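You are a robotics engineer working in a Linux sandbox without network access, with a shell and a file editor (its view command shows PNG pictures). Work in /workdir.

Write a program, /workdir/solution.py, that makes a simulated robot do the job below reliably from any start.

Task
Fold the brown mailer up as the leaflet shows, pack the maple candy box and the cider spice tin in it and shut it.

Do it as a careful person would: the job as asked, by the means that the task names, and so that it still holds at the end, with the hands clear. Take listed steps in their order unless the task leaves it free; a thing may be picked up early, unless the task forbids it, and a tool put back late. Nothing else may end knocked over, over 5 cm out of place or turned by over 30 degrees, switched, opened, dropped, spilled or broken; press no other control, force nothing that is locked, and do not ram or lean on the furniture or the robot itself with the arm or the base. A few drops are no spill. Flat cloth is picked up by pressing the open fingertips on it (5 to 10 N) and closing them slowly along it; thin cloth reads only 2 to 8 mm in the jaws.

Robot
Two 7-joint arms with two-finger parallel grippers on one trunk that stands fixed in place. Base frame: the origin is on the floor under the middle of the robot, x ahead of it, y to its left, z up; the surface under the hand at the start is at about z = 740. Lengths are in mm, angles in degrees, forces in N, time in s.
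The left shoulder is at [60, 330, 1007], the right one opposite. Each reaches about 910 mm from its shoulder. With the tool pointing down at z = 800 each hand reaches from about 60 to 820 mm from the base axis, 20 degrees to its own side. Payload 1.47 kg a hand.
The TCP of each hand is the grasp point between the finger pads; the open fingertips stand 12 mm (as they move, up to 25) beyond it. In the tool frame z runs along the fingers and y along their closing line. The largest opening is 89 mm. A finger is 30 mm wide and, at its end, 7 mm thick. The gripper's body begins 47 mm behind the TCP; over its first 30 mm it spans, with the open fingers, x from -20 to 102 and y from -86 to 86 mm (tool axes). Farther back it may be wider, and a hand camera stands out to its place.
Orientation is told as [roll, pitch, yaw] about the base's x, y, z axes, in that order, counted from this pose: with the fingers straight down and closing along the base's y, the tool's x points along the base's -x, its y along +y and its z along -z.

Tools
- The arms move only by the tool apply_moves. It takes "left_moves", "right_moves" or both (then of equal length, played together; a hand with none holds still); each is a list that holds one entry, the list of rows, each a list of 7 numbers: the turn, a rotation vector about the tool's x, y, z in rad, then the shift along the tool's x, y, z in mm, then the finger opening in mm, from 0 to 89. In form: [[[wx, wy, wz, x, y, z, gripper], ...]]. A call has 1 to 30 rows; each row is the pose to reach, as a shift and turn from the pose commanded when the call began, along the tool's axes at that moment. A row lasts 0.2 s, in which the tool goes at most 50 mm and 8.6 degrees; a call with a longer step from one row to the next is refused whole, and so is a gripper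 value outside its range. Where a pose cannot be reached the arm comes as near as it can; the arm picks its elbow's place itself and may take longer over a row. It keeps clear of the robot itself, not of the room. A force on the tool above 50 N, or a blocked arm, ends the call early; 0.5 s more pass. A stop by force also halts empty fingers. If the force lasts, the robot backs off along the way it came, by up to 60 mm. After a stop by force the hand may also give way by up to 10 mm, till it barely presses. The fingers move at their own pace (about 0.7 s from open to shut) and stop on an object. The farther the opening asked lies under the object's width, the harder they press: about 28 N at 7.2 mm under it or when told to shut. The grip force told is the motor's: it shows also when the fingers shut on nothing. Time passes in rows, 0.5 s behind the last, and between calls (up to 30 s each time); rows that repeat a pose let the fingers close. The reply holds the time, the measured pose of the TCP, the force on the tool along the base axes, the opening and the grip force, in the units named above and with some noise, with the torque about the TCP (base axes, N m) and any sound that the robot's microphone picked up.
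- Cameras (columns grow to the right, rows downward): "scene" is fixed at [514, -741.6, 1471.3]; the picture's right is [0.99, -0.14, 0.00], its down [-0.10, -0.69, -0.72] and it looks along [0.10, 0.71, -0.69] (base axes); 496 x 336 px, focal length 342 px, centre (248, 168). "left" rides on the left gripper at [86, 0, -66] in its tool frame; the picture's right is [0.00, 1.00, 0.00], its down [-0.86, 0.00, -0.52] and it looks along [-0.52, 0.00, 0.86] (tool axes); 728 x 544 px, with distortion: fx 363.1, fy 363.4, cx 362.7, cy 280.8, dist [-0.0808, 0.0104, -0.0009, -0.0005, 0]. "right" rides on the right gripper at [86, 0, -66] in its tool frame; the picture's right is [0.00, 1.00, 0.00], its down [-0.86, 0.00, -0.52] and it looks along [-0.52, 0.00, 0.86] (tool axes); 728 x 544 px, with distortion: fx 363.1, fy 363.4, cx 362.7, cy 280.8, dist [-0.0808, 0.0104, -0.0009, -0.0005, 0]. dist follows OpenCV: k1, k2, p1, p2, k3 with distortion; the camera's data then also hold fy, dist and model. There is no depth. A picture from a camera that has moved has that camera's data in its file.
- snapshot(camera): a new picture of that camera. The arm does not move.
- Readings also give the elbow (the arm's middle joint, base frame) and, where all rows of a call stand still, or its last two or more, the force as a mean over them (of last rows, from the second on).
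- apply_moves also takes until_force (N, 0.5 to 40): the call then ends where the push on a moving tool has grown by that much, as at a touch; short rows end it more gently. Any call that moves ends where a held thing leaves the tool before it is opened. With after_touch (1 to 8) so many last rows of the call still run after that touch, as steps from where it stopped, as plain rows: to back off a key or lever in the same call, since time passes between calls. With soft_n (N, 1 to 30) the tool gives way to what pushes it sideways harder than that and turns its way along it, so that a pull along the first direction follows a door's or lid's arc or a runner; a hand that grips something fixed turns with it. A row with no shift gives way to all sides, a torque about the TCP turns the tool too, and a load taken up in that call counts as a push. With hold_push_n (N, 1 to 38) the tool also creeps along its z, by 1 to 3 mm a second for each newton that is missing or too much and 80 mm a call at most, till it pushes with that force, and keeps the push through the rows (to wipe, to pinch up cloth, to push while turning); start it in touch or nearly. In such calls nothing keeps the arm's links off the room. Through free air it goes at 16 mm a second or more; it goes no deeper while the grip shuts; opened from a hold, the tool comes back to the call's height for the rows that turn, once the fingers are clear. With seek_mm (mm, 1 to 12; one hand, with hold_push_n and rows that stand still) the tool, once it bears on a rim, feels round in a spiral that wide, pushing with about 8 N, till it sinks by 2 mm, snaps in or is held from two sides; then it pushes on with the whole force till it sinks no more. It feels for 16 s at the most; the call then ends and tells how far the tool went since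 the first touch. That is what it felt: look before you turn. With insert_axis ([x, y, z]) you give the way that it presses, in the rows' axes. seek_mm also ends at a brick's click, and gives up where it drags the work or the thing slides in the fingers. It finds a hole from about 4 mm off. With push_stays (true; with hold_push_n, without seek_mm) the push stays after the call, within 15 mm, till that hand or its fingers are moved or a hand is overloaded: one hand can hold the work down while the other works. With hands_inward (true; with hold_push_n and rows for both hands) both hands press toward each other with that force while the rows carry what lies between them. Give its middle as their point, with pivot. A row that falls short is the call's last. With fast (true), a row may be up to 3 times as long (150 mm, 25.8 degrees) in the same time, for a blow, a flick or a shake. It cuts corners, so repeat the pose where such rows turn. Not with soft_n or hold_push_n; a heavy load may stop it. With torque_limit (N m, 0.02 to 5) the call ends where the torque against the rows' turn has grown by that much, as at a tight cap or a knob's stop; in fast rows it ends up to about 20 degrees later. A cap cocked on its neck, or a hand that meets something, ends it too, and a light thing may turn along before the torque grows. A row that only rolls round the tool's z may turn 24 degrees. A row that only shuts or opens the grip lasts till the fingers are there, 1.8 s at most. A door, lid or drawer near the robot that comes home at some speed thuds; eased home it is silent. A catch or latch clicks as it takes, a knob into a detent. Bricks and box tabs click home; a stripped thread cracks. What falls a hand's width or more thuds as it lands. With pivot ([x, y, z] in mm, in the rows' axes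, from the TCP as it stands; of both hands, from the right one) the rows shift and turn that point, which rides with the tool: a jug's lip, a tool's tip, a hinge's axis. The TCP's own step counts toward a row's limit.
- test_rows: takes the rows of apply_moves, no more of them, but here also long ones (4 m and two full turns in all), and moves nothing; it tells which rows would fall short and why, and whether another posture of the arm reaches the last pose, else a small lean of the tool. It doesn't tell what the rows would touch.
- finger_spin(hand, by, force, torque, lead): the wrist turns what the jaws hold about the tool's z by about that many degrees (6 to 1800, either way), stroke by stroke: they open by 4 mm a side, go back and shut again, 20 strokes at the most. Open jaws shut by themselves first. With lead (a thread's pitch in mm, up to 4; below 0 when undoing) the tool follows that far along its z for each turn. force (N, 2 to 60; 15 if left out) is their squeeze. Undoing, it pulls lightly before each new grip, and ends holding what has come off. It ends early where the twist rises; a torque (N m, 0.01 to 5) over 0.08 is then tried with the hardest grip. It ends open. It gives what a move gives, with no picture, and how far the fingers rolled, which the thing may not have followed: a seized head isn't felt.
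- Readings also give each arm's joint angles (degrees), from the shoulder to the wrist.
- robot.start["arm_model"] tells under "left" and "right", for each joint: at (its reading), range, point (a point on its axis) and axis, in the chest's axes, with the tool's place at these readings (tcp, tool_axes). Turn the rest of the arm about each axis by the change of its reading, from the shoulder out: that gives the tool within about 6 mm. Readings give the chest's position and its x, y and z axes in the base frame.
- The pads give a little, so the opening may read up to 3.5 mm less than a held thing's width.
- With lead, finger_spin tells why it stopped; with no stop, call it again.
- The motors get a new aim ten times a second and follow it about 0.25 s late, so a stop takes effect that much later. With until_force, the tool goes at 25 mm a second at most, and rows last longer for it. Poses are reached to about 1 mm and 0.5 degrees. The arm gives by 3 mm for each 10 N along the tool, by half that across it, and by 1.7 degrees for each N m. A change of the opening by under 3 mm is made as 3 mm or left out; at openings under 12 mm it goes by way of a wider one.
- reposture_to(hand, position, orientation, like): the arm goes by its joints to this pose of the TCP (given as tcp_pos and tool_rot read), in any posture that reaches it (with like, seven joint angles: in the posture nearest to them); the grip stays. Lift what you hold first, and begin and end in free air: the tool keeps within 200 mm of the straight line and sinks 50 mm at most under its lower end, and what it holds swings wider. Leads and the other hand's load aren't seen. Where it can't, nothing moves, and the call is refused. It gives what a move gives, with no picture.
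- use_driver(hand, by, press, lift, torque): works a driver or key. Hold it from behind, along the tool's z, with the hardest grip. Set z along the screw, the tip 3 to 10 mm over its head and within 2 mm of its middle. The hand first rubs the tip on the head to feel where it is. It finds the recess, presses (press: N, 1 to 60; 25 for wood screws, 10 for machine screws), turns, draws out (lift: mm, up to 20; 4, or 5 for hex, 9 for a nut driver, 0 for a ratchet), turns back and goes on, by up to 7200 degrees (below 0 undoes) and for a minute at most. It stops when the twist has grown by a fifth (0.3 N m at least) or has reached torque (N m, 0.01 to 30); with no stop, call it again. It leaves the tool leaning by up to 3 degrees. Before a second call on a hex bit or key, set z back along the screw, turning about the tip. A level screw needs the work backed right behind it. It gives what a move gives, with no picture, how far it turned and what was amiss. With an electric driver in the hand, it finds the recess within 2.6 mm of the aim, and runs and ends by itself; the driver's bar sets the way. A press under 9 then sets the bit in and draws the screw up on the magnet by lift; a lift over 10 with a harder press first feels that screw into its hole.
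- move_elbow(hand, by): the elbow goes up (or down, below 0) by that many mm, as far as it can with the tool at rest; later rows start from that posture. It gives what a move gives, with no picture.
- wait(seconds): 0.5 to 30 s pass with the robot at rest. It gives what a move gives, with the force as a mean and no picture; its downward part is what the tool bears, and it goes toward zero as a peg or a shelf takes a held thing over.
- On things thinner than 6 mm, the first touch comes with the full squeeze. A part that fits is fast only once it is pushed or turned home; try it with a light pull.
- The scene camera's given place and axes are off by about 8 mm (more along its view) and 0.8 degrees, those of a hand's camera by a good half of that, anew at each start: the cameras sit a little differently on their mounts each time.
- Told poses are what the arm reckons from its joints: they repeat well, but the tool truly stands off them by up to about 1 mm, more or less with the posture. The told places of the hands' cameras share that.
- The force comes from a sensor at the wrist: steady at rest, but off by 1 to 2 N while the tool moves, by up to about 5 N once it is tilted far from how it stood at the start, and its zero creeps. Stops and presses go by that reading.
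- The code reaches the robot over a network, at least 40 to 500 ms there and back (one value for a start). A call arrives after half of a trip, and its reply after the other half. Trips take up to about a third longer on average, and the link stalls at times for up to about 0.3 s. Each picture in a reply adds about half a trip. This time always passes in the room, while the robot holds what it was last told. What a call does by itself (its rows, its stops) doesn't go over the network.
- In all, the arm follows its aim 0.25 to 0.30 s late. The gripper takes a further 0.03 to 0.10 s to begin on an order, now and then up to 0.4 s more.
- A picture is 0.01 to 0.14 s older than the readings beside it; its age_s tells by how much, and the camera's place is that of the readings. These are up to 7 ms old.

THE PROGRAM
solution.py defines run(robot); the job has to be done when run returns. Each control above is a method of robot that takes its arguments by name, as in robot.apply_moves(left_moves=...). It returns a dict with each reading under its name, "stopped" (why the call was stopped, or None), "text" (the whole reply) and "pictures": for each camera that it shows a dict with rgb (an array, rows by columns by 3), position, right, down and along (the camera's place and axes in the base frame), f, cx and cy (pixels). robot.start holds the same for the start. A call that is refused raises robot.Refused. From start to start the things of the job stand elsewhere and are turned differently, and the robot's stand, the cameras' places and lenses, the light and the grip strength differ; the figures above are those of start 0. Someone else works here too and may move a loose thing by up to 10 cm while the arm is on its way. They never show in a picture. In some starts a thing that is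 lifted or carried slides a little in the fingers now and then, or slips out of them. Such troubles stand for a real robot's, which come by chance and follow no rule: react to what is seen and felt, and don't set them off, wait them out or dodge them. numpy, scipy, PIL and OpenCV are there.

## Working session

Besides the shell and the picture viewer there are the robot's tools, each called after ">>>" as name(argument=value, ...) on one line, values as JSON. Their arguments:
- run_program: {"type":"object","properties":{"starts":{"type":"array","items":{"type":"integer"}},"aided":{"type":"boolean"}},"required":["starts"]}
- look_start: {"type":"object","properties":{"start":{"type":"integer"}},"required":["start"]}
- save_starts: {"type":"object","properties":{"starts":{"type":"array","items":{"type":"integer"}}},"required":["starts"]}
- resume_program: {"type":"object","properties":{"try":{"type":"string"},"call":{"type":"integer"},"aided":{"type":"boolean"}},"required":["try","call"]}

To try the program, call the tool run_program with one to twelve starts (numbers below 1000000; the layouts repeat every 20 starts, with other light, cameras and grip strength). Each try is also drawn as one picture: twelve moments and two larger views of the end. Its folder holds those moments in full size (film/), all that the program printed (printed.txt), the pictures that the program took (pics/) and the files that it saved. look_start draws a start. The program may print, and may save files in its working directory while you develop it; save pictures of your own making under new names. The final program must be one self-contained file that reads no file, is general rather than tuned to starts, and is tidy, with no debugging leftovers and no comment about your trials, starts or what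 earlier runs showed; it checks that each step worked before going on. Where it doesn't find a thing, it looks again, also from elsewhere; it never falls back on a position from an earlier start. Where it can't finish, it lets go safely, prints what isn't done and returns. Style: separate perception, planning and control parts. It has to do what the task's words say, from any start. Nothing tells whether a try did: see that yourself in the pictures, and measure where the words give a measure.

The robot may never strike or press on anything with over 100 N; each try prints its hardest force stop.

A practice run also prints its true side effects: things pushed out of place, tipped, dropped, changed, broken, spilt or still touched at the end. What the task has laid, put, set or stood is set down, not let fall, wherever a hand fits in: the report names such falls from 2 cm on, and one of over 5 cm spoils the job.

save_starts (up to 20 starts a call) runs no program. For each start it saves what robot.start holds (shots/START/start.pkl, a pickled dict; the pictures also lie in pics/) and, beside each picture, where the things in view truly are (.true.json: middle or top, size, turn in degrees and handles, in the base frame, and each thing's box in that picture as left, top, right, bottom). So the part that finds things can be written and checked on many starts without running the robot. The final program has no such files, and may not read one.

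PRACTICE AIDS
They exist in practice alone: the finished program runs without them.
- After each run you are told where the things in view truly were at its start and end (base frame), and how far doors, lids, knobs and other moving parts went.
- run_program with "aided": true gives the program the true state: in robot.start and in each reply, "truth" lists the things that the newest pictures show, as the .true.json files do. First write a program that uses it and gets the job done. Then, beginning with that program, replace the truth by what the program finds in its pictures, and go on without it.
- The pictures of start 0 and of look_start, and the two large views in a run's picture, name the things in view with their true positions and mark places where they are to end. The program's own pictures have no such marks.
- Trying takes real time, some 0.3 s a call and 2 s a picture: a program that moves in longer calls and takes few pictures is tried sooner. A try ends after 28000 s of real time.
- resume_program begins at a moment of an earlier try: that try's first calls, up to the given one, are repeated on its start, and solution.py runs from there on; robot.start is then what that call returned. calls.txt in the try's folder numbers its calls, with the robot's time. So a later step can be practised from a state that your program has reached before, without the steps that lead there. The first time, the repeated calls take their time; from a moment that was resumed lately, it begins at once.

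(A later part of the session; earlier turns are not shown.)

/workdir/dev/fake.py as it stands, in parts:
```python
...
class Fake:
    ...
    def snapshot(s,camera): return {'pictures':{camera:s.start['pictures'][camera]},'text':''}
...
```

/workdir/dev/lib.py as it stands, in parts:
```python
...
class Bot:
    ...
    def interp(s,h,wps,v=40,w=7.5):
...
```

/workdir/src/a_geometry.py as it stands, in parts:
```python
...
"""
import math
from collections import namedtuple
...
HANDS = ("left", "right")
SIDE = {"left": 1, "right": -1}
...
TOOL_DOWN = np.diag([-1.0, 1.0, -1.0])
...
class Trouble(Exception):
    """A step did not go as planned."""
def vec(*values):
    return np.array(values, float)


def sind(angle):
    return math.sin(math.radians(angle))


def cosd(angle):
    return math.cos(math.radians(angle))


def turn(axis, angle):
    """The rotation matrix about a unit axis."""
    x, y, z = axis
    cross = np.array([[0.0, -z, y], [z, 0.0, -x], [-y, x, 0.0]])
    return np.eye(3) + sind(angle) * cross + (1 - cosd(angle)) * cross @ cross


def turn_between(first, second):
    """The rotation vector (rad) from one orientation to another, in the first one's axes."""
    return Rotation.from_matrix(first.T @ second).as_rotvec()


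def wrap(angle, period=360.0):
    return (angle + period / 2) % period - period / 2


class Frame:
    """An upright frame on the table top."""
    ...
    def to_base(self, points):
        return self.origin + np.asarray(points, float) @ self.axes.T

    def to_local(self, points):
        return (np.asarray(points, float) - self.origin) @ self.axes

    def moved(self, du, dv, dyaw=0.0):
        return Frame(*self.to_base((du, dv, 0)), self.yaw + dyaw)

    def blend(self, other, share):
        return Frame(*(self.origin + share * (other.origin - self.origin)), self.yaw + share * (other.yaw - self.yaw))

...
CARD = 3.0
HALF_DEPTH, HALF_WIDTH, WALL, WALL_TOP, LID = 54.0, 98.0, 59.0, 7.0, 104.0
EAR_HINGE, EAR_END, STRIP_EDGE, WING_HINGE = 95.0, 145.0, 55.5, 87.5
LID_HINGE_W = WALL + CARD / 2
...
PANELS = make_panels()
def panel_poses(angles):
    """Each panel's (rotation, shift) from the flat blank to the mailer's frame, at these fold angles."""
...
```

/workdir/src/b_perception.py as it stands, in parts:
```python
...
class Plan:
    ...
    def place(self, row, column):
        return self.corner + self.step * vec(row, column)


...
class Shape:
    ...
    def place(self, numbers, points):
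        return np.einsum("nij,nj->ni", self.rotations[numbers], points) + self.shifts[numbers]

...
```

View /workdir/pics/a.png

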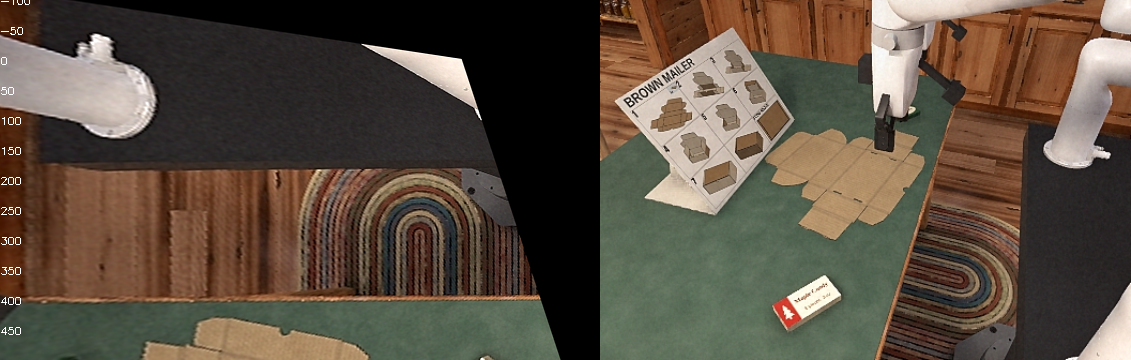

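```bash
cd /workdir/src; cat > c_planning.py <<'E'


# ======================================================================================================================
# Planning
# ======================================================================================================================

# A pose of the TCP with the finger opening and the speed toward it in mm a row. None keeps what was there.
Waypoint = namedtuple("Waypoint", "position rotation gap speed", defaults=(None, None, None, 40.0))
STAY = Waypoint()

OVERHANG = 27.0  # The floor's middle lies this far behind the table's edge while the walls are folded.
INSET = 90.0  # And this far once the box is formed.


def fingers(gap):
    return Waypoint(gap=gap)


def shifted(waypoint, shift, speed=40.0):
    return waypoint._replace(position=waypoint.position + shift, speed=speed)


def finger_reach(gap):
    """How far the fingertips stand beyond the TCP."""
    return float(np.interp(gap, [0, 15, 30, 45, 60, 75, 89], [23.8, 24.3, 24.1, 22.8, 20.4, 16.6, 11.5]))


def upright(yaw=0.0, pitch=0.0, lean=0.0):
    """Fingers down. At yaw 0 they close along v; pitch tips the hand toward the robot and lean toward the left."""
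    return turn(X, -lean) @ turn(Y, -pitch) @ turn(Z, yaw) @ TOOL_DOWN


def pointing(heading, slope, camera_side):
    """Fingers along a heading (0 is u, 90 is v) and sloping down, with the camera toward the given side."""
    along = vec(cosd(heading) * cosd(slope), sind(heading) * cosd(slope), -sind(slope))
    side = camera_side - along * (along @ camera_side)
    side /= np.linalg.norm(side)
    return np.column_stack([side, np.cross(along, side), along])


def tips_at(frame, point, rotation, gap=0.0, speed=40.0):
    """The waypoint that puts the middle between the fingertips at a point of the frame."""
    rotation = frame.axes @ rotation
    return Waypoint(frame.to_base(point) - finger_reach(gap) * rotation[:, 2], rotation, gap, speed)


def contact(rotation, push, gap=0.0, finger=0):
    """From the middle between the tips to where they first meet a face that they push.

    Finger 1 or -1 means that finger alone (on the tool's +y or -y side), 0 means both.
    """
    corners = np.array([(x, side * (gap / 2 + y), z) for side in ([finger] if finger else [1, -1])
                        for x in (-15, 15) for y, z in ((0, 0), (7, 0), (12, -6))]) @ rotation.T
    depth = corners @ push
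    return corners[depth > depth.max() - 1.2].mean(0)


def push_at(frame, point, push, rotation, speed=40.0):
    """The waypoint at which the shut fingers touch a face at this point."""
    return tips_at(frame, vec(*point) - contact(rotation, push), rotation, 0.0, speed)


def look_pose(frame, hand, outward=False):
    """Beside and above the mailer, with the camera toward the robot or outward."""
    s = SIDE[hand]
    if outward:
        return tips_at(frame, (10, s * 175, 180), upright(-s * 90))
    return tips_at(frame, (-10, s * 155, 200), upright(s * 10))


# ---- Sliding the blank ---------------------------------------------------------------------------------------------

def cage_corners(frame, goal):
    """Which of the inner corners between a side strip and an ear each hand takes: 1 the back one, -1 the front one.

    Two diagonal corners cage the blank. The front one is taken on the side that lies farther on the table.
    """
    return {"left": -1, "right": 1} if frame.yaw < goal.yaw else {"left": 1, "right": -1}


def cage_point(hand, corner, clearance):
    return corner * (STRIP_EDGE + 7.5 + clearance), SIDE[hand] * (EAR_END + 15.5 + clearance)


def cage_pose(frame, hand, corner, clearance, height, speed=40.0):
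    return tips_at(frame, (*cage_point(hand, corner, clearance), height), upright(-SIDE[hand] * 90), 0.0, speed)


def slide_frames(frame, goal):
    count = int(max(np.linalg.norm(goal.origin - frame.origin) / 12, abs(goal.yaw - frame.yaw) / 3)) + 1
    return [frame.blend(goal, k / count) for k in range(count + 1)]


def room_for_slide(frame, goal, item, place):
    """How far an item stays from the blank and the fingers while they slide."""
    corners = cage_corners(frame, goal)
    outlines = [panel.outline for panel in PANELS.values()]
    outlines += [cage_point(hand, corners[hand], 12) + vec((-16, -18), (16, -18), (16, 18), (-16, 18))
                 for hand in HANDS]
    swept = np.vstack([np.linspace(outline, np.roll(outline, -1, 0), 6).reshape(-1, 2) for outline in outlines])
    swept = np.column_stack([swept, np.zeros(len(swept))])
    local = place.to_local(np.vstack([step.to_base(swept) for step in slide_frames(frame, goal)]))
    return np.linalg.norm(np.maximum(np.abs(local[:, :2]) - (item.length / 2, item.width / 2), 0), axis=1).min()


def work_place(frame, table_edge, places):
    """Where to fold, near the robot's middle, and the items that are in the way there."""
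    def in_the_way(goal):
        return [item for item, place in places.items() if room_for_slide(frame, goal, item, place) < 12]

    goals = [table_edge.moved(OVERHANG, v) for v in sorted(range(-75, 46, 10), key=lambda v: abs(v + 10))]
    goal = min(goals, key=lambda goal: len(in_the_way(goal)))
    return goal, in_the_way(goal)


def parking_place(frame, goal, item, place):
    """The nearest place farther out where an item is clear of the slide."""
    s = np.sign(goal.to_local(place.origin)[1])
    for distance in range(30, 200, 10):
        spot = Frame(*(place.origin + s * distance * goal.axes[:, 1]), place.yaw)
        if room_for_slide(frame, goal, item, spot) > 35:
            break
    return spot


# ---- Back and front wall -------------------------------------------------------------------------------------------

LEANING = upright(-90, pitch=40)
HOLDING = upright(0, pitch=4)


def leaning_press(frame, u, height, speed=40.0):
    """The left hand leans toward the robot, so that the back wall can be folded over toward it."""
    return push_at(frame, (u, 20, height), -Z, LEANING, speed)


def back_pusher(frame, angle, radius, heading, slope, v=-70.0, speed=25.0):
    """The right hand's shut fingers come from the side and push the back wall, or the lid on it, from below."""
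    push = vec(-sind(angle), 0, cosd(angle))
    point = vec(HALF_DEPTH + radius * cosd(angle), v, CARD / 2 + radius * sind(angle)) - CARD / 2 * push
    over = max(angle, 90)
    return push_at(frame, point, push, pointing(heading, slope, vec(sind(over), 0, -cosd(over))), speed)


def back_wall_paths(frame):
    """Up by the tuck flap, down along the lid to the wall and over; and the way back."""
    fold = [(22, 190, 91, 22), (30, 190, 93, 18), (40, 190, 95, 15), (50, 190, 97, 15), (60, 190, 100, 15),
            (70, 190, 103, 15), (80, 190, 106, 15), (88, 190, 108, 15), (88, 120, 108, 17), (90, 70, 108, 20),
            (92, 46, 108, 23), (105, 46, 106, 24), (120, 46, 106, 27), (130, 46, 106, 30), (141, 46, 106, 32)]
    back = [(120, 48, 108, 27), (100, 50, 108, 22), (80, 54, 108, 21), (60, 64, 108, 21), (55, 75, 108, 21, -175)]
    return [back_pusher(frame, *pose) for pose in fold], [back_pusher(frame, *pose) for pose in back]


def front_wall_paths(frame):
    """The left hand's fingers hook under the overhanging front wall and fold it over; and the way back."""
    rotation, v = upright(-90, pitch=37), 60

    def pusher(angle, radius):
        push = vec(sind(angle), 0, cosd(angle))
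        point = vec(-HALF_DEPTH - radius * cosd(angle), v, CARD / 2 + radius * sind(angle)) - CARD / 2 * push
        return push_at(frame, point, push, rotation, 20)

    hook = [push_at(frame, (u, v, w), Z, rotation) for u, w in ((-130, 110), (-130, 30), (-126, -22), (-100, -22))]
    fold = [pusher(angle, 46) for angle in (0, 15, 30, 45, 60, 75, 90, 105, 120, 130, 141)]
    return hook + fold, [pusher(angle, 48) for angle in (120, 100, 80, 60)] + [hook[0]]


def ear_paths(frame, hand, wall, wall_angle):
    """The fingers come from the side and sweep an ear round to the inside of its wall; and the way back."""
    s, way = SIDE[hand], 1 if wall == "back" else -1
    rotation, name = pointing(-s * 90, 27, X), f"{hand} {wall} ear"

    def pusher(angle, radius=36.0, clearance=0.0):
        pose, shift = panel_poses({wall: wall_angle, name: angle})[name]
        point = pose @ vec(way * (HALF_DEPTH + 36), s * (EAR_HINGE + radius), -clearance) + shift
        return tips_at(frame, point - contact(rotation, pose[:, 2] * (1, 1, 0)) * (1, 1, 0), rotation, 0.0, 20)

    start = pusher(0, clearance=14)
    fold = [shifted(start, frame.axes @ vec(0, s * 50, 10)), start]
    fold += [pusher(angle) for angle in (0, 20, 40, 60, 80, 100, 120, 140, 152, 163)]
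    back = [pusher(angle, radius) for angle, radius in ((140, 40), (120, 42), (100, 42), (80, 42), (60, 50))]
    return fold, back + [tips_at(frame, (0, s * 180, 48), rotation)]


def straightening_path(frame, angles):
    """The right hand nudges the back wall (by the tuck flap) and the front wall upright."""
    rotation, shift = panel_poses(angles)["flap"]
    u, _, top = rotation @ vec(268, 0, 0) + shift
    points = [(u + 45, -125, 255, 40), (u + 45, -62, 240, 40), (u + 45, -62, top - 28, 40), (72, -62, 185, 20),
              (135, -62, 185, 15), (135, -62, 245, 40), (-40, -62, 245, 40), (-110, -62, 130, 40),
              (-110, -62, 42, 40), (-70, -62, 42, 10), (-98, -62, 42, 8), (-98, -62, 110, 40)]
    return [tips_at(frame, (20, -175, 255), upright())] + [tips_at(frame, p[:3], upright(), 0.0, p[3]) for p in points]


# ---- Side walls ----------------------------------------------------------------------------------------------------

def strip_point(outer, roll, radius):
    """A point on the inner wall's underside and its normal, as (distance out, w), with the strip rolled so far."""
    def way(angle):
        return vec(cosd(angle), sind(angle))

    inner = outer + 2 * roll
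    normal = way(inner + 90)
    point = vec(HALF_WIDTH, CARD / 2) + WALL * way(outer) + WALL_TOP * way(outer + roll) + radius * way(inner)
    return point - CARD / 2 * normal, normal


def side_rotation(hand, lean, yaw):
    return upright(SIDE[hand] * yaw, 4 + lean / 8, SIDE[hand] * lean)


def strip_pusher(frame, hand, outer, roll, u, lean, yaw, gap=0.0, radius=42.0, speed=20.0):
    """The fingers push the end of a side strip; when they are open, the one nearer the box's middle does."""
    s, rotation = SIDE[hand], side_rotation(hand, lean, yaw)
    (out, w), (push_out, push_w) = strip_point(outer, roll, radius)
    offset = contact(rotation, vec(0, s * push_out, push_w), gap, -s if gap else 0) * (0, 1, 1)
    return tips_at(frame, vec(u, s * out, w) - offset, rotation, gap, speed)


def strip_lift_path(frame, hand, table_edge):
    """Hook under the part of a side strip that overhangs the table and lift it."""
    s, rotation = SIDE[hand], side_rotation(hand, 40, 99)
    u = -table_edge.to_local(frame.to_base((0, s * 215, 0)))[0] - 15
    hook = [push_at(frame, (u, s * v, w), Z, rotation) for v, w in ((236, 125), (236, 60), (236, -10), (208, -10))]
    lift = [(0, 0, u, 40, 99), (12, 3, u, 40, 99), (24, 5, u + 8, 40, 95), (36, 6, -28, 40, 90),
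            (48, 6, -18, 38, 90), (60, 6, -12, 32, 90)]
    return hook + [strip_pusher(frame, hand, *pose) for pose in lift]


def strip_crease_path(frame, hand):
    """Crease the outer wall's foot and let the strip down again, so that it no longer tugs at the mailer."""
    up = [(75, 6, -10, 25, 90), (84, 6, -10, 20, 90), (90, 6, -10, 16, 90)]
    down = [(75, 4, -8, 22, 90), (60, 2, -6, 28, 90), (42, 0, -4, 32, 90)]
    return ([strip_pusher(frame, hand, *pose) for pose in up] + [STAY] * 8
            + [strip_pusher(frame, hand, *pose) for pose in down])


def ear_pinch_paths(frame):
    """The left hand takes the ends of both left ears; pulling them down stands the front and back wall upright."""
    grip = [tips_at(frame, (0, 64, 72), HOLDING), tips_at(frame, (1, 96, 72), HOLDING, 40),
            tips_at(frame, (1, 96, 18), HOLDING, 40, 20), tips_at(frame, (1, EAR_HINGE, 18), HOLDING)] + [STAY] * 3
    return grip, [tips_at(frame, (0, EAR_HINGE, 2), HOLDING, 0.0, 4)]


def strip_roll_paths(frame, hand):
    """Stand the outer wall up and roll the strip over it; then straddle the wall and pinch it shut at its foot."""
    s = SIDE[hand]
    over = [(60, 4, -8, 28, 90), (75, 6, -6, 22, 90), (84, 6, -6, 14, 85), (88, 6, -8, 8, 70), (88, 6, -8, 5, 50),
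            (88, 6, -8, 3, 25), (88, 6, -8, 0, 0), (89, 15, -6, 0, 0), (89, 25, -6, 0, 0), (89, 35, -6, 0, 0),
            (89, 45, -6, 0, 0)]
    straddle = [strip_pusher(frame, hand, 90, roll, -4, 0, 0, outside - strip_point(90, roll, radius)[0][0], radius, 6)
                for roll, radius, outside in ((45, 42, 116), (52, 42, 116), (60, 42, 114), (62, 42, 104),
                                              (68, 45, 102), (74, 50, 101))]
    pinch = [tips_at(frame, (-4, s * (99.7 - gap / 2), 9), HOLDING, gap, 2) for gap in (32, 22, 16, 9)]
    return [strip_pusher(frame, hand, *pose) for pose in over], straddle, pinch + [fingers(0)] + [STAY] * 3


def wall_top_pose(frame, hand, height, gap=0.0, speed=40.0):
    return tips_at(frame, (-4, SIDE[hand] * 94.8, height), HOLDING, gap, speed)


# ---- Lid -----------------------------------------------------------------------------------------------------------

def wing_paths(frame, hand):
    """With the lid upright, one open finger sweeps a wing round and both pinch it onto the lid; and the way back."""
    s = SIDE[hand]
    rotation = upright(s * 90, 0, s * 70)

    def pusher(angle, behind=None, radius=37.0):
        push = vec(-cosd(angle), -s * sind(angle), 0)
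        point = vec(HALF_DEPTH - radius * sind(angle), s * (WING_HINGE + radius * cosd(angle)), 122) - CARD / 2 * push
        gap = 62.0 if behind is None else min(62.0, behind - point[0])
        offset = contact(rotation, push, gap, s)
        return tips_at(frame, point - (offset[0], offset[1], 10), rotation, gap, 15)

    start = pusher(-25)
    fold = [shifted(start, frame.axes @ vec(0, s * 70, 60)), shifted(start, frame.axes @ vec(0, s * 40, 0)), start]
    fold += [pusher(angle) for angle in (0, 20, 40, 60, 80, 95)]
    fold += [pusher(*pose) for pose in ((105, 64), (120, 58), (135, 56.5), (150, 56), (165, 55.5))]
    back = [pusher(*pose) for pose in ((150, 66), (130, 66, 38), (110, 66, 39), (90, None, 40), (70, None, 46))]
    return fold, back + [tips_at(frame, (20, s * 195, 155), rotation, 62)]


def flap_paths(frame, lid_angle):
    """The right hand takes the tuck flap from above and swings the lid back under it, which bends the flap."""
    def grip(back, gap=0.0, above=14.0, v=-45.0, speed=15.0):
        tilt = max(back, 0) * 17 / 95
        hinge = vec(HALF_DEPTH + LID * sind(back), v, LID_HINGE_W + LID * cosd(back))
        return tips_at(frame, hinge + above * vec(-sind(tilt), 0, cosd(tilt)), upright(90, tilt), gap, speed)

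    take = [grip(-lid_angle, 0, 110, -135, 40), grip(-lid_angle, 60, 75, speed=40), grip(-lid_angle, 60, speed=25),
            grip(-lid_angle)] + [STAY] * 3
    fold = [grip(back) for back in (10, 20, 30, 40, 50, 60, 70, 80, 88, 95)]
    back = [grip(back) for back in (85, 75, 65, 54)] + [grip(54, 40), STAY, grip(54, 40, 100, speed=25)]
    return take, fold, back


RIM_HOLDING = turn(Y, -12) @ upright(-90, 0, 9)


def rim_press(frame, height, speed=40.0):
    """The left fingertips on the outer edge of the left wall's top, clear of the lid as it comes down."""
    return tips_at(frame, (-28, 108, height), RIM_HOLDING, 0.0, speed)


def lid_point(opening, behind):
    """The point on the lid's outer face that lies so far behind the flap's crease, with the lid open so far."""
    return (vec(HALF_DEPTH, -25, LID_HINGE_W) + (LID - behind) * vec(-cosd(opening), 0, sind(opening))
            + CARD / 2 * vec(sind(opening), 0, cosd(opening)))


def lid_pusher(frame, opening, behind, tilt, gap, speed=20.0):
    """The rear one of the open fingers pushes the lid. With tilt the hand leans away from the robot."""
    rotation, slant = upright(90, -tilt), 90 - opening + tilt
    point = lid_point(opening, behind) + rotation[:, 1] * (gap / 2 + behind * sind(min(slant, 0)))
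    point += vec(sind(opening), 0, cosd(opening)) * 7 * max(0.0, -cosd(slant))
    return tips_at(frame, point, rotation, gap, speed)


def corner_grip(frame, opening, flap, below):
    """One fingertip on the lid and one on the tuck flap set the angles of both."""
    slope = opening - flap
    hinge = vec(HALF_DEPTH - LID * cosd(opening), -25, LID_HINGE_W + LID * sind(opening))
    front = hinge + below * vec(-cosd(slope), 0, sind(slope)) + CARD / 2 * vec(sind(slope), 0, cosd(slope))
    span = front - lid_point(opening, 40)
    tilt = math.degrees(math.atan2(span[2], -span[0]))
    return tips_at(frame, front - span / 2, upright(90, -tilt), np.linalg.norm(span), 8)


def closing_paths(frame, lid_angle):
    """Swing the lid forward, bend the flap in behind the front wall, then let go of the flap and push the lid home."""
    opening = 90 - lid_angle
    swing = [(155, 10, 12), (145, 11, 12), (130, 14, 12), (115, 22, 14), (100, 30, 16), (90, 35, 18), (75, 40, 24),
             (60, 40, 30)]
    swing = [pose for pose in swing if pose[0] < max(opening + 12, 61)]
    start = shifted(lid_pusher(frame, *swing[0], 85), frame.axes @ vec(12, 0, 0))
    above = tips_at(frame, (frame.to_local(start.position)[0] - 30, -90, 260), upright(90), 85)
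    forward = [above, shifted(start._replace(rotation=frame.axes @ upright(90, -5)), 75 * Z), start]
    forward += [lid_pusher(frame, *pose, 85) for pose in swing]
    tuck = [corner_grip(frame, *pose) for pose in ((58, 64, 32), (50, 76, 32), (44, 90, 30), (38, 104, 28),
                                                   (35, 116, 26), (28, 116, 26), (23, 113, 26), (19, 109, 26))]
    home = [lid_pusher(frame, *pose, speed=4) for pose in ((18, 40, -22, 46), (16, 40, -8, 50), (13, 38, 6, 52),
                                                          (7, 36, 12, 52), (0, 34, 12, 52), (-3, 34, 12, 52))]
    return forward, tuck, home


# ---- Packing -------------------------------------------------------------------------------------------------------

GRIP_HEIGHT = 6.5  # The fingertips' height above an item's underside.
WIDE_OPEN = 84.0


def item_pose(place, item, hand, height, gap, speed=40.0):
    """Across an item, at the one of its two yaws that the wrist reaches, with the tips that high once they grip."""
    s = SIDE[hand]
    yaw = s * 125 + wrap(place.yaw - s * 125, 180)
    return tips_at(place, (0, 0, height), upright(yaw - place.yaw), item.width, speed)._replace(gap=gap)


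def box_pose(frame, item, hand, point, gap, speed=40.0):
    """With a held item lying along the mailer."""
    return tips_at(frame, point, upright(SIDE[hand] * 90), item.width, speed)._replace(gap=gap)
E
cat > d_control.py <<'E'


# ======================================================================================================================
# Control
# ======================================================================================================================

class Slipped(Trouble):
    """What a hand carried has left it."""


class ArmModel:
    """An arm's kinematics, to choose its posture."""

    def __init__(self, start, hand):
        model = start["arm_model"][hand]
        chest, axes = vec(*start["chest position"]), np.array(start["chest axes"], float)
        self.zero, self.range = vec(*model["at"]), np.array(model["range"], float)
        self.points = np.array(model["point"]) @ axes + chest
        self.axes = np.array(model["axis"]) @ axes
        self.axes /= np.linalg.norm(self.axes, axis=1)[:, None]
        self.tcp = vec(*model["tcp"]) @ axes + chest
        self.tool = Rotation.from_matrix((np.array(model["tool_axes"]) @ axes).T).as_matrix()

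    def forward(self, joints):
        rotation, shift, points, axes = np.eye(3), np.zeros(3), [], []
        for point, axis, angle in zip(self.points, self.axes, joints - self.zero):
            points.append(rotation @ point + shift)
            axes.append(rotation @ axis)
            joint = turn(axis, angle)
            rotation, shift = rotation @ joint, shift + rotation @ (point - joint @ point)
        return rotation @ self.tcp + shift, rotation @ self.tool, np.array(points), np.array(axes)

    def solve(self, waypoint, seed):
        """Joint angles near the seed that reach the waypoint, or None."""
        joints = seed
        for k in range(60):
            position, rotation, points, axes = self.forward(joints)
            error = np.r_[(waypoint.position - position) / 300, rotation @ turn_between(rotation, waypoint.rotation)]
            jacobian = np.vstack([np.cross(axes, position - points).T / 300, axes.T])
            inverse = jacobian.T @ np.linalg.inv(jacobian @ jacobian.T + 1e-3 * np.eye(6))
            step = inverse @ error
            if k < 45:
                step += 0.3 * (np.eye(7) - inverse @ jacobian) @ np.radians(seed - joints)
            step *= min(1.0, 0.3 / (np.abs(step).max() + 1e-9))
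            joints = np.clip(joints + np.degrees(step), self.range[:, 0] + 3, self.range[:, 1] - 3)
        return joints if np.linalg.norm(error) < 0.005 else None

    def posture(self, waypoint):
        """The posture at a waypoint with the elbow up, the wrist bent down and the joints off their limits."""
        def strain(joints):
            margin = np.minimum(joints - self.range[:, 0], self.range[:, 1] - joints).min()
            return (300 * (joints[5] < 5) + np.abs(joints[[2, 4, 6]]) @ (1, 0.3, 0.2) + 2 * max(0, 25 - margin))

        reach = waypoint.position - self.points[0]
        heading = math.degrees(math.atan2(reach[1], reach[0])) * self.axes[0][2]
        wrists = ((0, 70, -120), (0, 70, 0), (0, 70, 120), (80, 80, -90), (-80, 80, 90), (80, 80, 90),
                  (-80, 80, -90), (50, 60, -130), (-50, 60, -130))
        found = [self.solve(waypoint, vec(heading, 10, 0, 110, *wrist)) for wrist in wrists]
        return min((joints for joints in found if joints is not None), key=strain, default=None)


class Arms:
    """Moves both hands through waypoints and keeps track of what they were told and what they feel."""

    def __init__(self, robot):
        self.robot, self.reading = robot, robot.start
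        self.models = {hand: ArmModel(robot.start, hand) for hand in HANDS}
        self.aim = {hand: Waypoint(*self.pose(hand), min(89.0, max(0.0, self.width(hand)))) for hand in HANDS}
        self.presses = {}
        self.carrying = None
        self.clicks = 0

    def pose(self, hand):
        rotation = Rotation.from_euler("xyz", self.reading[f"{hand}_tool_rot"], degrees=True).as_matrix()
        return vec(*self.reading[f"{hand}_tcp_pos"]), rotation @ TOOL_DOWN

    def tips(self, hand):
        position, rotation = self.pose(hand)
        return position + finger_reach(self.width(hand)) * rotation[:, 2]

    def width(self, hand):
        return float(self.reading[f"{hand}_gripper_width"])

    def force(self, hand):
        return vec(*self.reading[f"{hand}_force"])

    def call(self, control, **arguments):
        try:
            self.reading = getattr(self.robot, control)(**arguments)
        except self.robot.Refused as refusal:
            raise Trouble(f"{control} was refused: {refusal}") from refusal
        heard = [line for line in self.reading["text"].split("\n") if "heard" in line]
        self.clicks += sum(line.count("click") for line in heard)
        return self.reading["stopped"]

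    def resync(self, hand):
        self.aim[hand] = Waypoint(*self.pose(hand), self.aim[hand].gap)

    def steps(self, hand, waypoints):
        """The waypoints cut into steps of one row each."""
        last, steps = self.aim[hand], []
        for waypoint in waypoints:
            goal = Waypoint(*(old if new is None else new for new, old in zip(waypoint, last)))
            shift, twist = goal.position - last.position, turn_between(last.rotation, goal.rotation)
            count = max(1, math.ceil(max(np.linalg.norm(shift) / goal.speed,
                                         math.degrees(np.linalg.norm(twist)) / 7.5) - 1e-6))
            steps += [Waypoint(last.position + share * shift,
                               last.rotation @ Rotation.from_rotvec(share * twist).as_matrix(),
                               last.gap + share * (goal.gap - last.gap)) for share in np.arange(1, count + 1) / count]
            last = goal
        return steps

    def rows(self, hand, steps):
        position, rotation = self.aim[hand][:2]
        return [[*turn_between(rotation, step.rotation).tolist(), *((step.position - position) @ rotation).tolist(),
                 float(step.gap)] for step in steps]

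    def move(self, hand, *waypoints, **options):
        return self.move_hands({hand: waypoints}, **options)

    def move_hands(self, paths, **options):
        """Play waypoints for one or both hands. True if the move ended at a touch that was asked for."""
        steps = {hand: self.steps(hand, waypoints) for hand, waypoints in paths.items()}
        length = max(map(len, steps.values()))
        steps = {hand: path + path[-1:] * (length - len(path)) for hand, path in steps.items()}
        done = false_alarms = 0
        while done < length:
            batch = {hand: path[done:done + 30] for hand, path in steps.items()}
            stopped = self.call("apply_moves", **{f"{hand}_moves": [self.rows(hand, path)]
                                                  for hand, path in batch.items()}, **options)
            if not stopped:
                done += 30
                for hand, path in batch.items():
                    self.aim[hand] = path[-1]
                    self.check_arrival(hand, pushing="hold_push_n" in options)
                continue
            row = re.search(r"in row (\d+)", self.reading["text"])
            row = int(row.group(1)) - 1 if row else 0
            for hand, path in batch.items():
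                self.aim[hand] = Waypoint(*self.pose(hand), path[min(row, len(path) - 1)].gap)
            if "left the tool" in stopped and self.carrying in paths:
                raise Slipped("the load slipped out of the fingers")
            touched = "until_force" in options and "as was asked" in stopped
            if not touched and ("left the tool" not in stopped or false_alarms >= 3):
                raise Trouble(f"a move was stopped: {stopped}")
            for hand in set(self.presses) - set(paths):
                self.resync(hand)
                self.press(hand, self.presses[hand][1])
            if touched:
                return True
            done, false_alarms = done + row, false_alarms + 1
        return False

    def check_arrival(self, hand, pushing):
        position, rotation = self.pose(hand)
        miss = np.linalg.norm(position - self.aim[hand].position) - 0.6 * np.linalg.norm(self.force(hand))
        twist = math.degrees(np.linalg.norm(turn_between(rotation, self.aim[hand].rotation)))
        if pushing or miss > 3 or twist > 3:
            self.resync(hand)
        if not pushing and (miss > 10 or twist > 8):
            raise Trouble(f"the {hand} hand fell short of its aim")

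    def swing(self, hand, waypoint):
        """Go to a waypoint in free air by the joints, into a posture from which the next moves are easy."""
        posture = self.models[hand].posture(waypoint)
        if posture is None:
            raise Trouble(f"a pose is out of the {hand} arm's reach")
        orientation = Rotation.from_matrix(waypoint.rotation @ TOOL_DOWN).as_euler("xyz", degrees=True)
        stopped = self.call("reposture_to", hand=hand, position=waypoint.position.tolist(),
                            orientation=orientation.tolist(), like=posture.tolist())
        self.resync(hand)
        if stopped:
            raise Trouble(f"a swing was stopped: {stopped}")

    def press(self, hand, force):
        """Press down from touch and keep pressing. Aiming toward the shoulder offsets the arm's outward give."""
        inward = (self.models[hand].points[0] - self.aim[hand].position) * (1, 1, 0)
        way = 0.6 * inward / np.linalg.norm(inward) - Z
        way /= np.linalg.norm(way)
        self.presses[hand] = (way, force)
        self.move(hand, *[STAY] * 4, hold_push_n=float(-force * way[2]), push_stays=True,
                  insert_axis=(way @ self.aim[hand].rotation).tolist())
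        if self.force(hand)[2] < force / 2:
            raise Trouble(f"the {hand} hand found nothing to press on")

    def let_up(self, hand):
        if hand in self.presses:
            way, _ = self.presses.pop(hand)
            eased = self.aim[hand].position - 9 * way
            steps = self.steps(hand, [Waypoint(eased, speed=4), Waypoint(eased + 14 * Z, speed=7)])
            self.call("apply_moves", **{f"{hand}_moves": [self.rows(hand, steps)]})
            self.resync(hand)

    def rise(self, hand, height, speed=40.0):
        """Lift the fingertips to at least that height."""
        lift = height - self.tips(hand)[2]
        if lift > 1:
            self.move(hand, shifted(self.aim[hand], lift * Z, speed))

    def wait(self, seconds):
        self.call("wait", seconds=seconds)

    def picture(self, hand):
        return self.robot.snapshot(camera=hand)["pictures"][hand]
E
sed -i 's/^import math$/import math\nimport re/' a_geometry.py
grep -h -o "heard[^']*" /workdir/runs/0*/printed.txt | sort | uniq -c; grep -h "NOTE" /workdir/runs/0*/printed.txt | sed 's/[0-9]\+/N/g' | sort | uniq -c | sort -rn | cut -c1-260 | head -20
```

```text
      2 heard: click, click
      1 heard: thud, thud
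     23   NOTE N ['stopped in row N (right hand): touch']
     15   NOTE N ['stops so far: N, the hardest at N N']
      9   NOTE N ['stopped in row N (left hand): touch']
      6   NOTE N ['stopped in row N (right hand): the held thing left the tool']
      4   NOTE N ['stopped in row N (left hand): the held thing left the tool']
      4   NOTE N ["stopped in row N (right hand): the force on the tool changed by as much as was asked; the commanded pose now lies on the row's line, as far along as the tool got"]
      2   NOTE N ['left hand out of reach, approached as far as the arm can: row N (row N: joint N, N at its end (N is at the shoulder); short by N.N mm and N.N degrees)']
      2   NOTE N ['heard: click, click']
      1   NOTE N ['stops so far: N, the hardest at N N', 'stopped in row N (right hand): the held thing left the tool']
      1   NOTE N ['stops so far: N, the hardest at N N', 'stopped in row N (right hand): the force on the tool passed its limit at N N (the readings are from after the stop)']
      1   NOTE N ['stops so far: N, the hardest at N N', 'stopped in row N (left hand): the force on the tool passed its limit at N N (the readings are from after the stop)']
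      1   NOTE N ['right hand out of reach, approached as far as the arm can: row N (row N: joint N at its end (N is at the shoulder); short by N.N mm and N.N degrees)']
      1   NOTE N ['left hand out of reach, approached as far as the arm can: row N (row N: the arm is stretched; short by N.N mm and N.N degrees)']
      1   NOTE N ['heard: thud, thud']
```

```bash
cd /workdir; ls; ls src dev; wc -l src/*.py dev/*.py; cat src/a_geometry.py
```

```text
dev
pics
runs
shots
solution.py
src
start0
dev:
P.py
__pycache__
all.py
all2.py
all3.py
all3b.py
fake.py
kin.py
lib.py
lid.py
model.py
ovl.py
sheet.py
stages.py
vis.py

src:
a_geometry.py
b_perception.py
c_planning.py
d_control.py
   139 src/a_geometry.py
   353 src/b_perception.py
   362 src/c_planning.py
   204 src/d_control.py
    19 dev/P.py
    12 dev/all.py
    12 dev/all2.py
    10 dev/all3.py
     8 dev/all3b.py
    82 dev/fake.py
    31 dev/kin.py
   187 dev/lib.py
   100 dev/lid.py
    45 dev/model.py
    11 dev/ovl.py
    22 dev/sheet.py
   237 dev/stages.py
    22 dev/vis.py
  1856 total
"""Fold a one-piece card mailer, pack a candy box and a spice tin in it and shut it.

The flat blank is slid to the table's front edge, so that fingers can get under its panels. One hand then pins
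the mailer while the other folds. Card springs back, so each crease is bent well past its angle and held there.

Parts: geometry (frames, the mailer's panels), perception (the hand cameras), planning (waypoints, no side
effects), control (the arms) and the job (the steps with their checks).

The mailer's frame has u toward its lid, v to its left and w up from the table top. Units: mm, degrees, N, s.
"""
import math
import re
from collections import namedtuple

import cv2
import numpy as np
from scipy.spatial.transform import Rotation

# ======================================================================================================================
# Geometry
# ======================================================================================================================

X, Y, Z = np.eye(3)
HANDS = ("left", "right")
SIDE = {"left": 1, "right": -1}
OTHER = {"left": "right", "right": "left"}
TOOL_DOWN = np.diag([-1.0, 1.0, -1.0])
NOMINAL_TABLE_Z = 740.0


class Trouble(Exception):
    """A step did not go as planned."""


def vec(*values):
    return np.array(values, float)


def sind(angle):
    return math.sin(math.radians(angle))


def cosd(angle):
    return math.cos(math.radians(angle))


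def turn(axis, angle):
    """The rotation matrix about a unit axis."""
    x, y, z = axis
    cross = np.array([[0.0, -z, y], [z, 0.0, -x], [-y, x, 0.0]])
    return np.eye(3) + sind(angle) * cross + (1 - cosd(angle)) * cross @ cross


def turn_between(first, second):
    """The rotation vector (rad) from one orientation to another, in the first one's axes."""
    return Rotation.from_matrix(first.T @ second).as_rotvec()


def wrap(angle, period=360.0):
    return (angle + period / 2) % period - period / 2


class Frame:
    """An upright frame on the table top."""

    def __init__(self, x, y, z, yaw):
        self.origin, self.yaw, self.axes = vec(x, y, z), float(yaw), turn(Z, yaw)

    def to_base(self, points):
        return self.origin + np.asarray(points, float) @ self.axes.T

    def to_local(self, points):
        return (np.asarray(points, float) - self.origin) @ self.axes

    def moved(self, du, dv, dyaw=0.0):
        return Frame(*self.to_base((du, dv, 0)), self.yaw + dyaw)

    def blend(self, other, share):
        return Frame(*(self.origin + share * (other.origin - self.origin)), self.yaw + share * (other.yaw - self.yaw))

    def near(self, other, distance, angle):
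        return np.linalg.norm((self.origin - other.origin)[:2]) <= distance and abs(self.yaw - other.yaw) <= angle


CARD = 3.0
HALF_DEPTH, HALF_WIDTH, WALL, WALL_TOP, LID = 54.0, 98.0, 59.0, 7.0, 104.0
EAR_HINGE, EAR_END, STRIP_EDGE, WING_HINGE = 95.0, 145.0, 55.5, 87.5
LID_HINGE_W = WALL + CARD / 2
RIM_W = WALL + CARD

Panel = namedtuple("Panel", "parent hinge axis outline")


def make_panels():
    """The panels of the flat blank: convex outlines in (u, v), each hinged on its parent."""
    def both_sides(half):
        return half + [(u, -v) for u, v in reversed(half)]

    panels = {
        "floor": (None, (0, 0), (0, 1), both_sides([(-54, 98), (54, 98)])),
        "front": ("floor", (-54, 0), (0, 1), both_sides([(-113, 95), (-54, 95)])),
        "back": ("floor", (54, 0), (0, -1), both_sides([(54, 95), (113, 95)])),
        "lid": ("back", (113, 0), (0, -1), both_sides([(113, 87.5), (217, 87.5)])),
        "flap": ("lid", (217, 0), (0, -1), both_sides([(217, 82.5), (252, 82.5), (264, 76), (270, 63)])),
    }
    ear = [(57, 95), (57, 145), (95, 145), (110, 119), (111, 95)]
    for hand, s in SIDE.items():
        for name, parent, hinge, outline in (
                ("front ear", "front", 95, [(-u, v) for u, v in ear]),
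                ("back ear", "back", 95, ear),
                ("outer", "floor", 98, [(-55.5, 98), (55.5, 98), (55.5, 157), (-55.5, 157)]),
                ("top", f"{hand} outer", 157, [(-53, 157), (53, 157), (53, 164), (-53, 164)]),
                ("inner", f"{hand} top", 164, [(-51.5, 164), (51.5, 164), (48.3, 221.5), (-48.3, 221.5)]),
                ("wing", "lid", 87.5, [(115, 87.5), (211, 87.5), (197, 130), (152, 131), (130, 112)])):
            panels[f"{hand} {name}"] = (parent, (0, s * hinge), (s, 0), [(u, s * v) for u, v in outline])
    for name, (parent, hinge, axis, outline) in panels.items():
        outline = np.array(outline, float)
        if cv2.contourArea(outline.astype(np.float32), oriented=True) < 0:
            outline = outline[::-1]
        panels[name] = Panel(parent, vec(*hinge, CARD / 2), vec(*axis, 0), outline)
    return panels


PANELS = make_panels()


def panel_poses(angles):
    """Each panel's (rotation, shift) from the flat blank to the mailer's frame, at these fold angles."""
    poses = {}
    for name, panel in PANELS.items():
        rotation, shift = poses.get(panel.parent, (np.eye(3), np.zeros(3)))
        fold = turn(panel.axis, angles.get(name, 0.0))
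        poses[name] = (rotation @ fold, shift + rotation @ (panel.hinge - fold @ panel.hinge))
    return poses


Item = namedtuple("Item", "name length width height")
CANDY = Item("maple candy box", 110.0, 55.0, 16.0)
TIN = Item("cider spice tin", 85.0, 52.0, 16.0)
```

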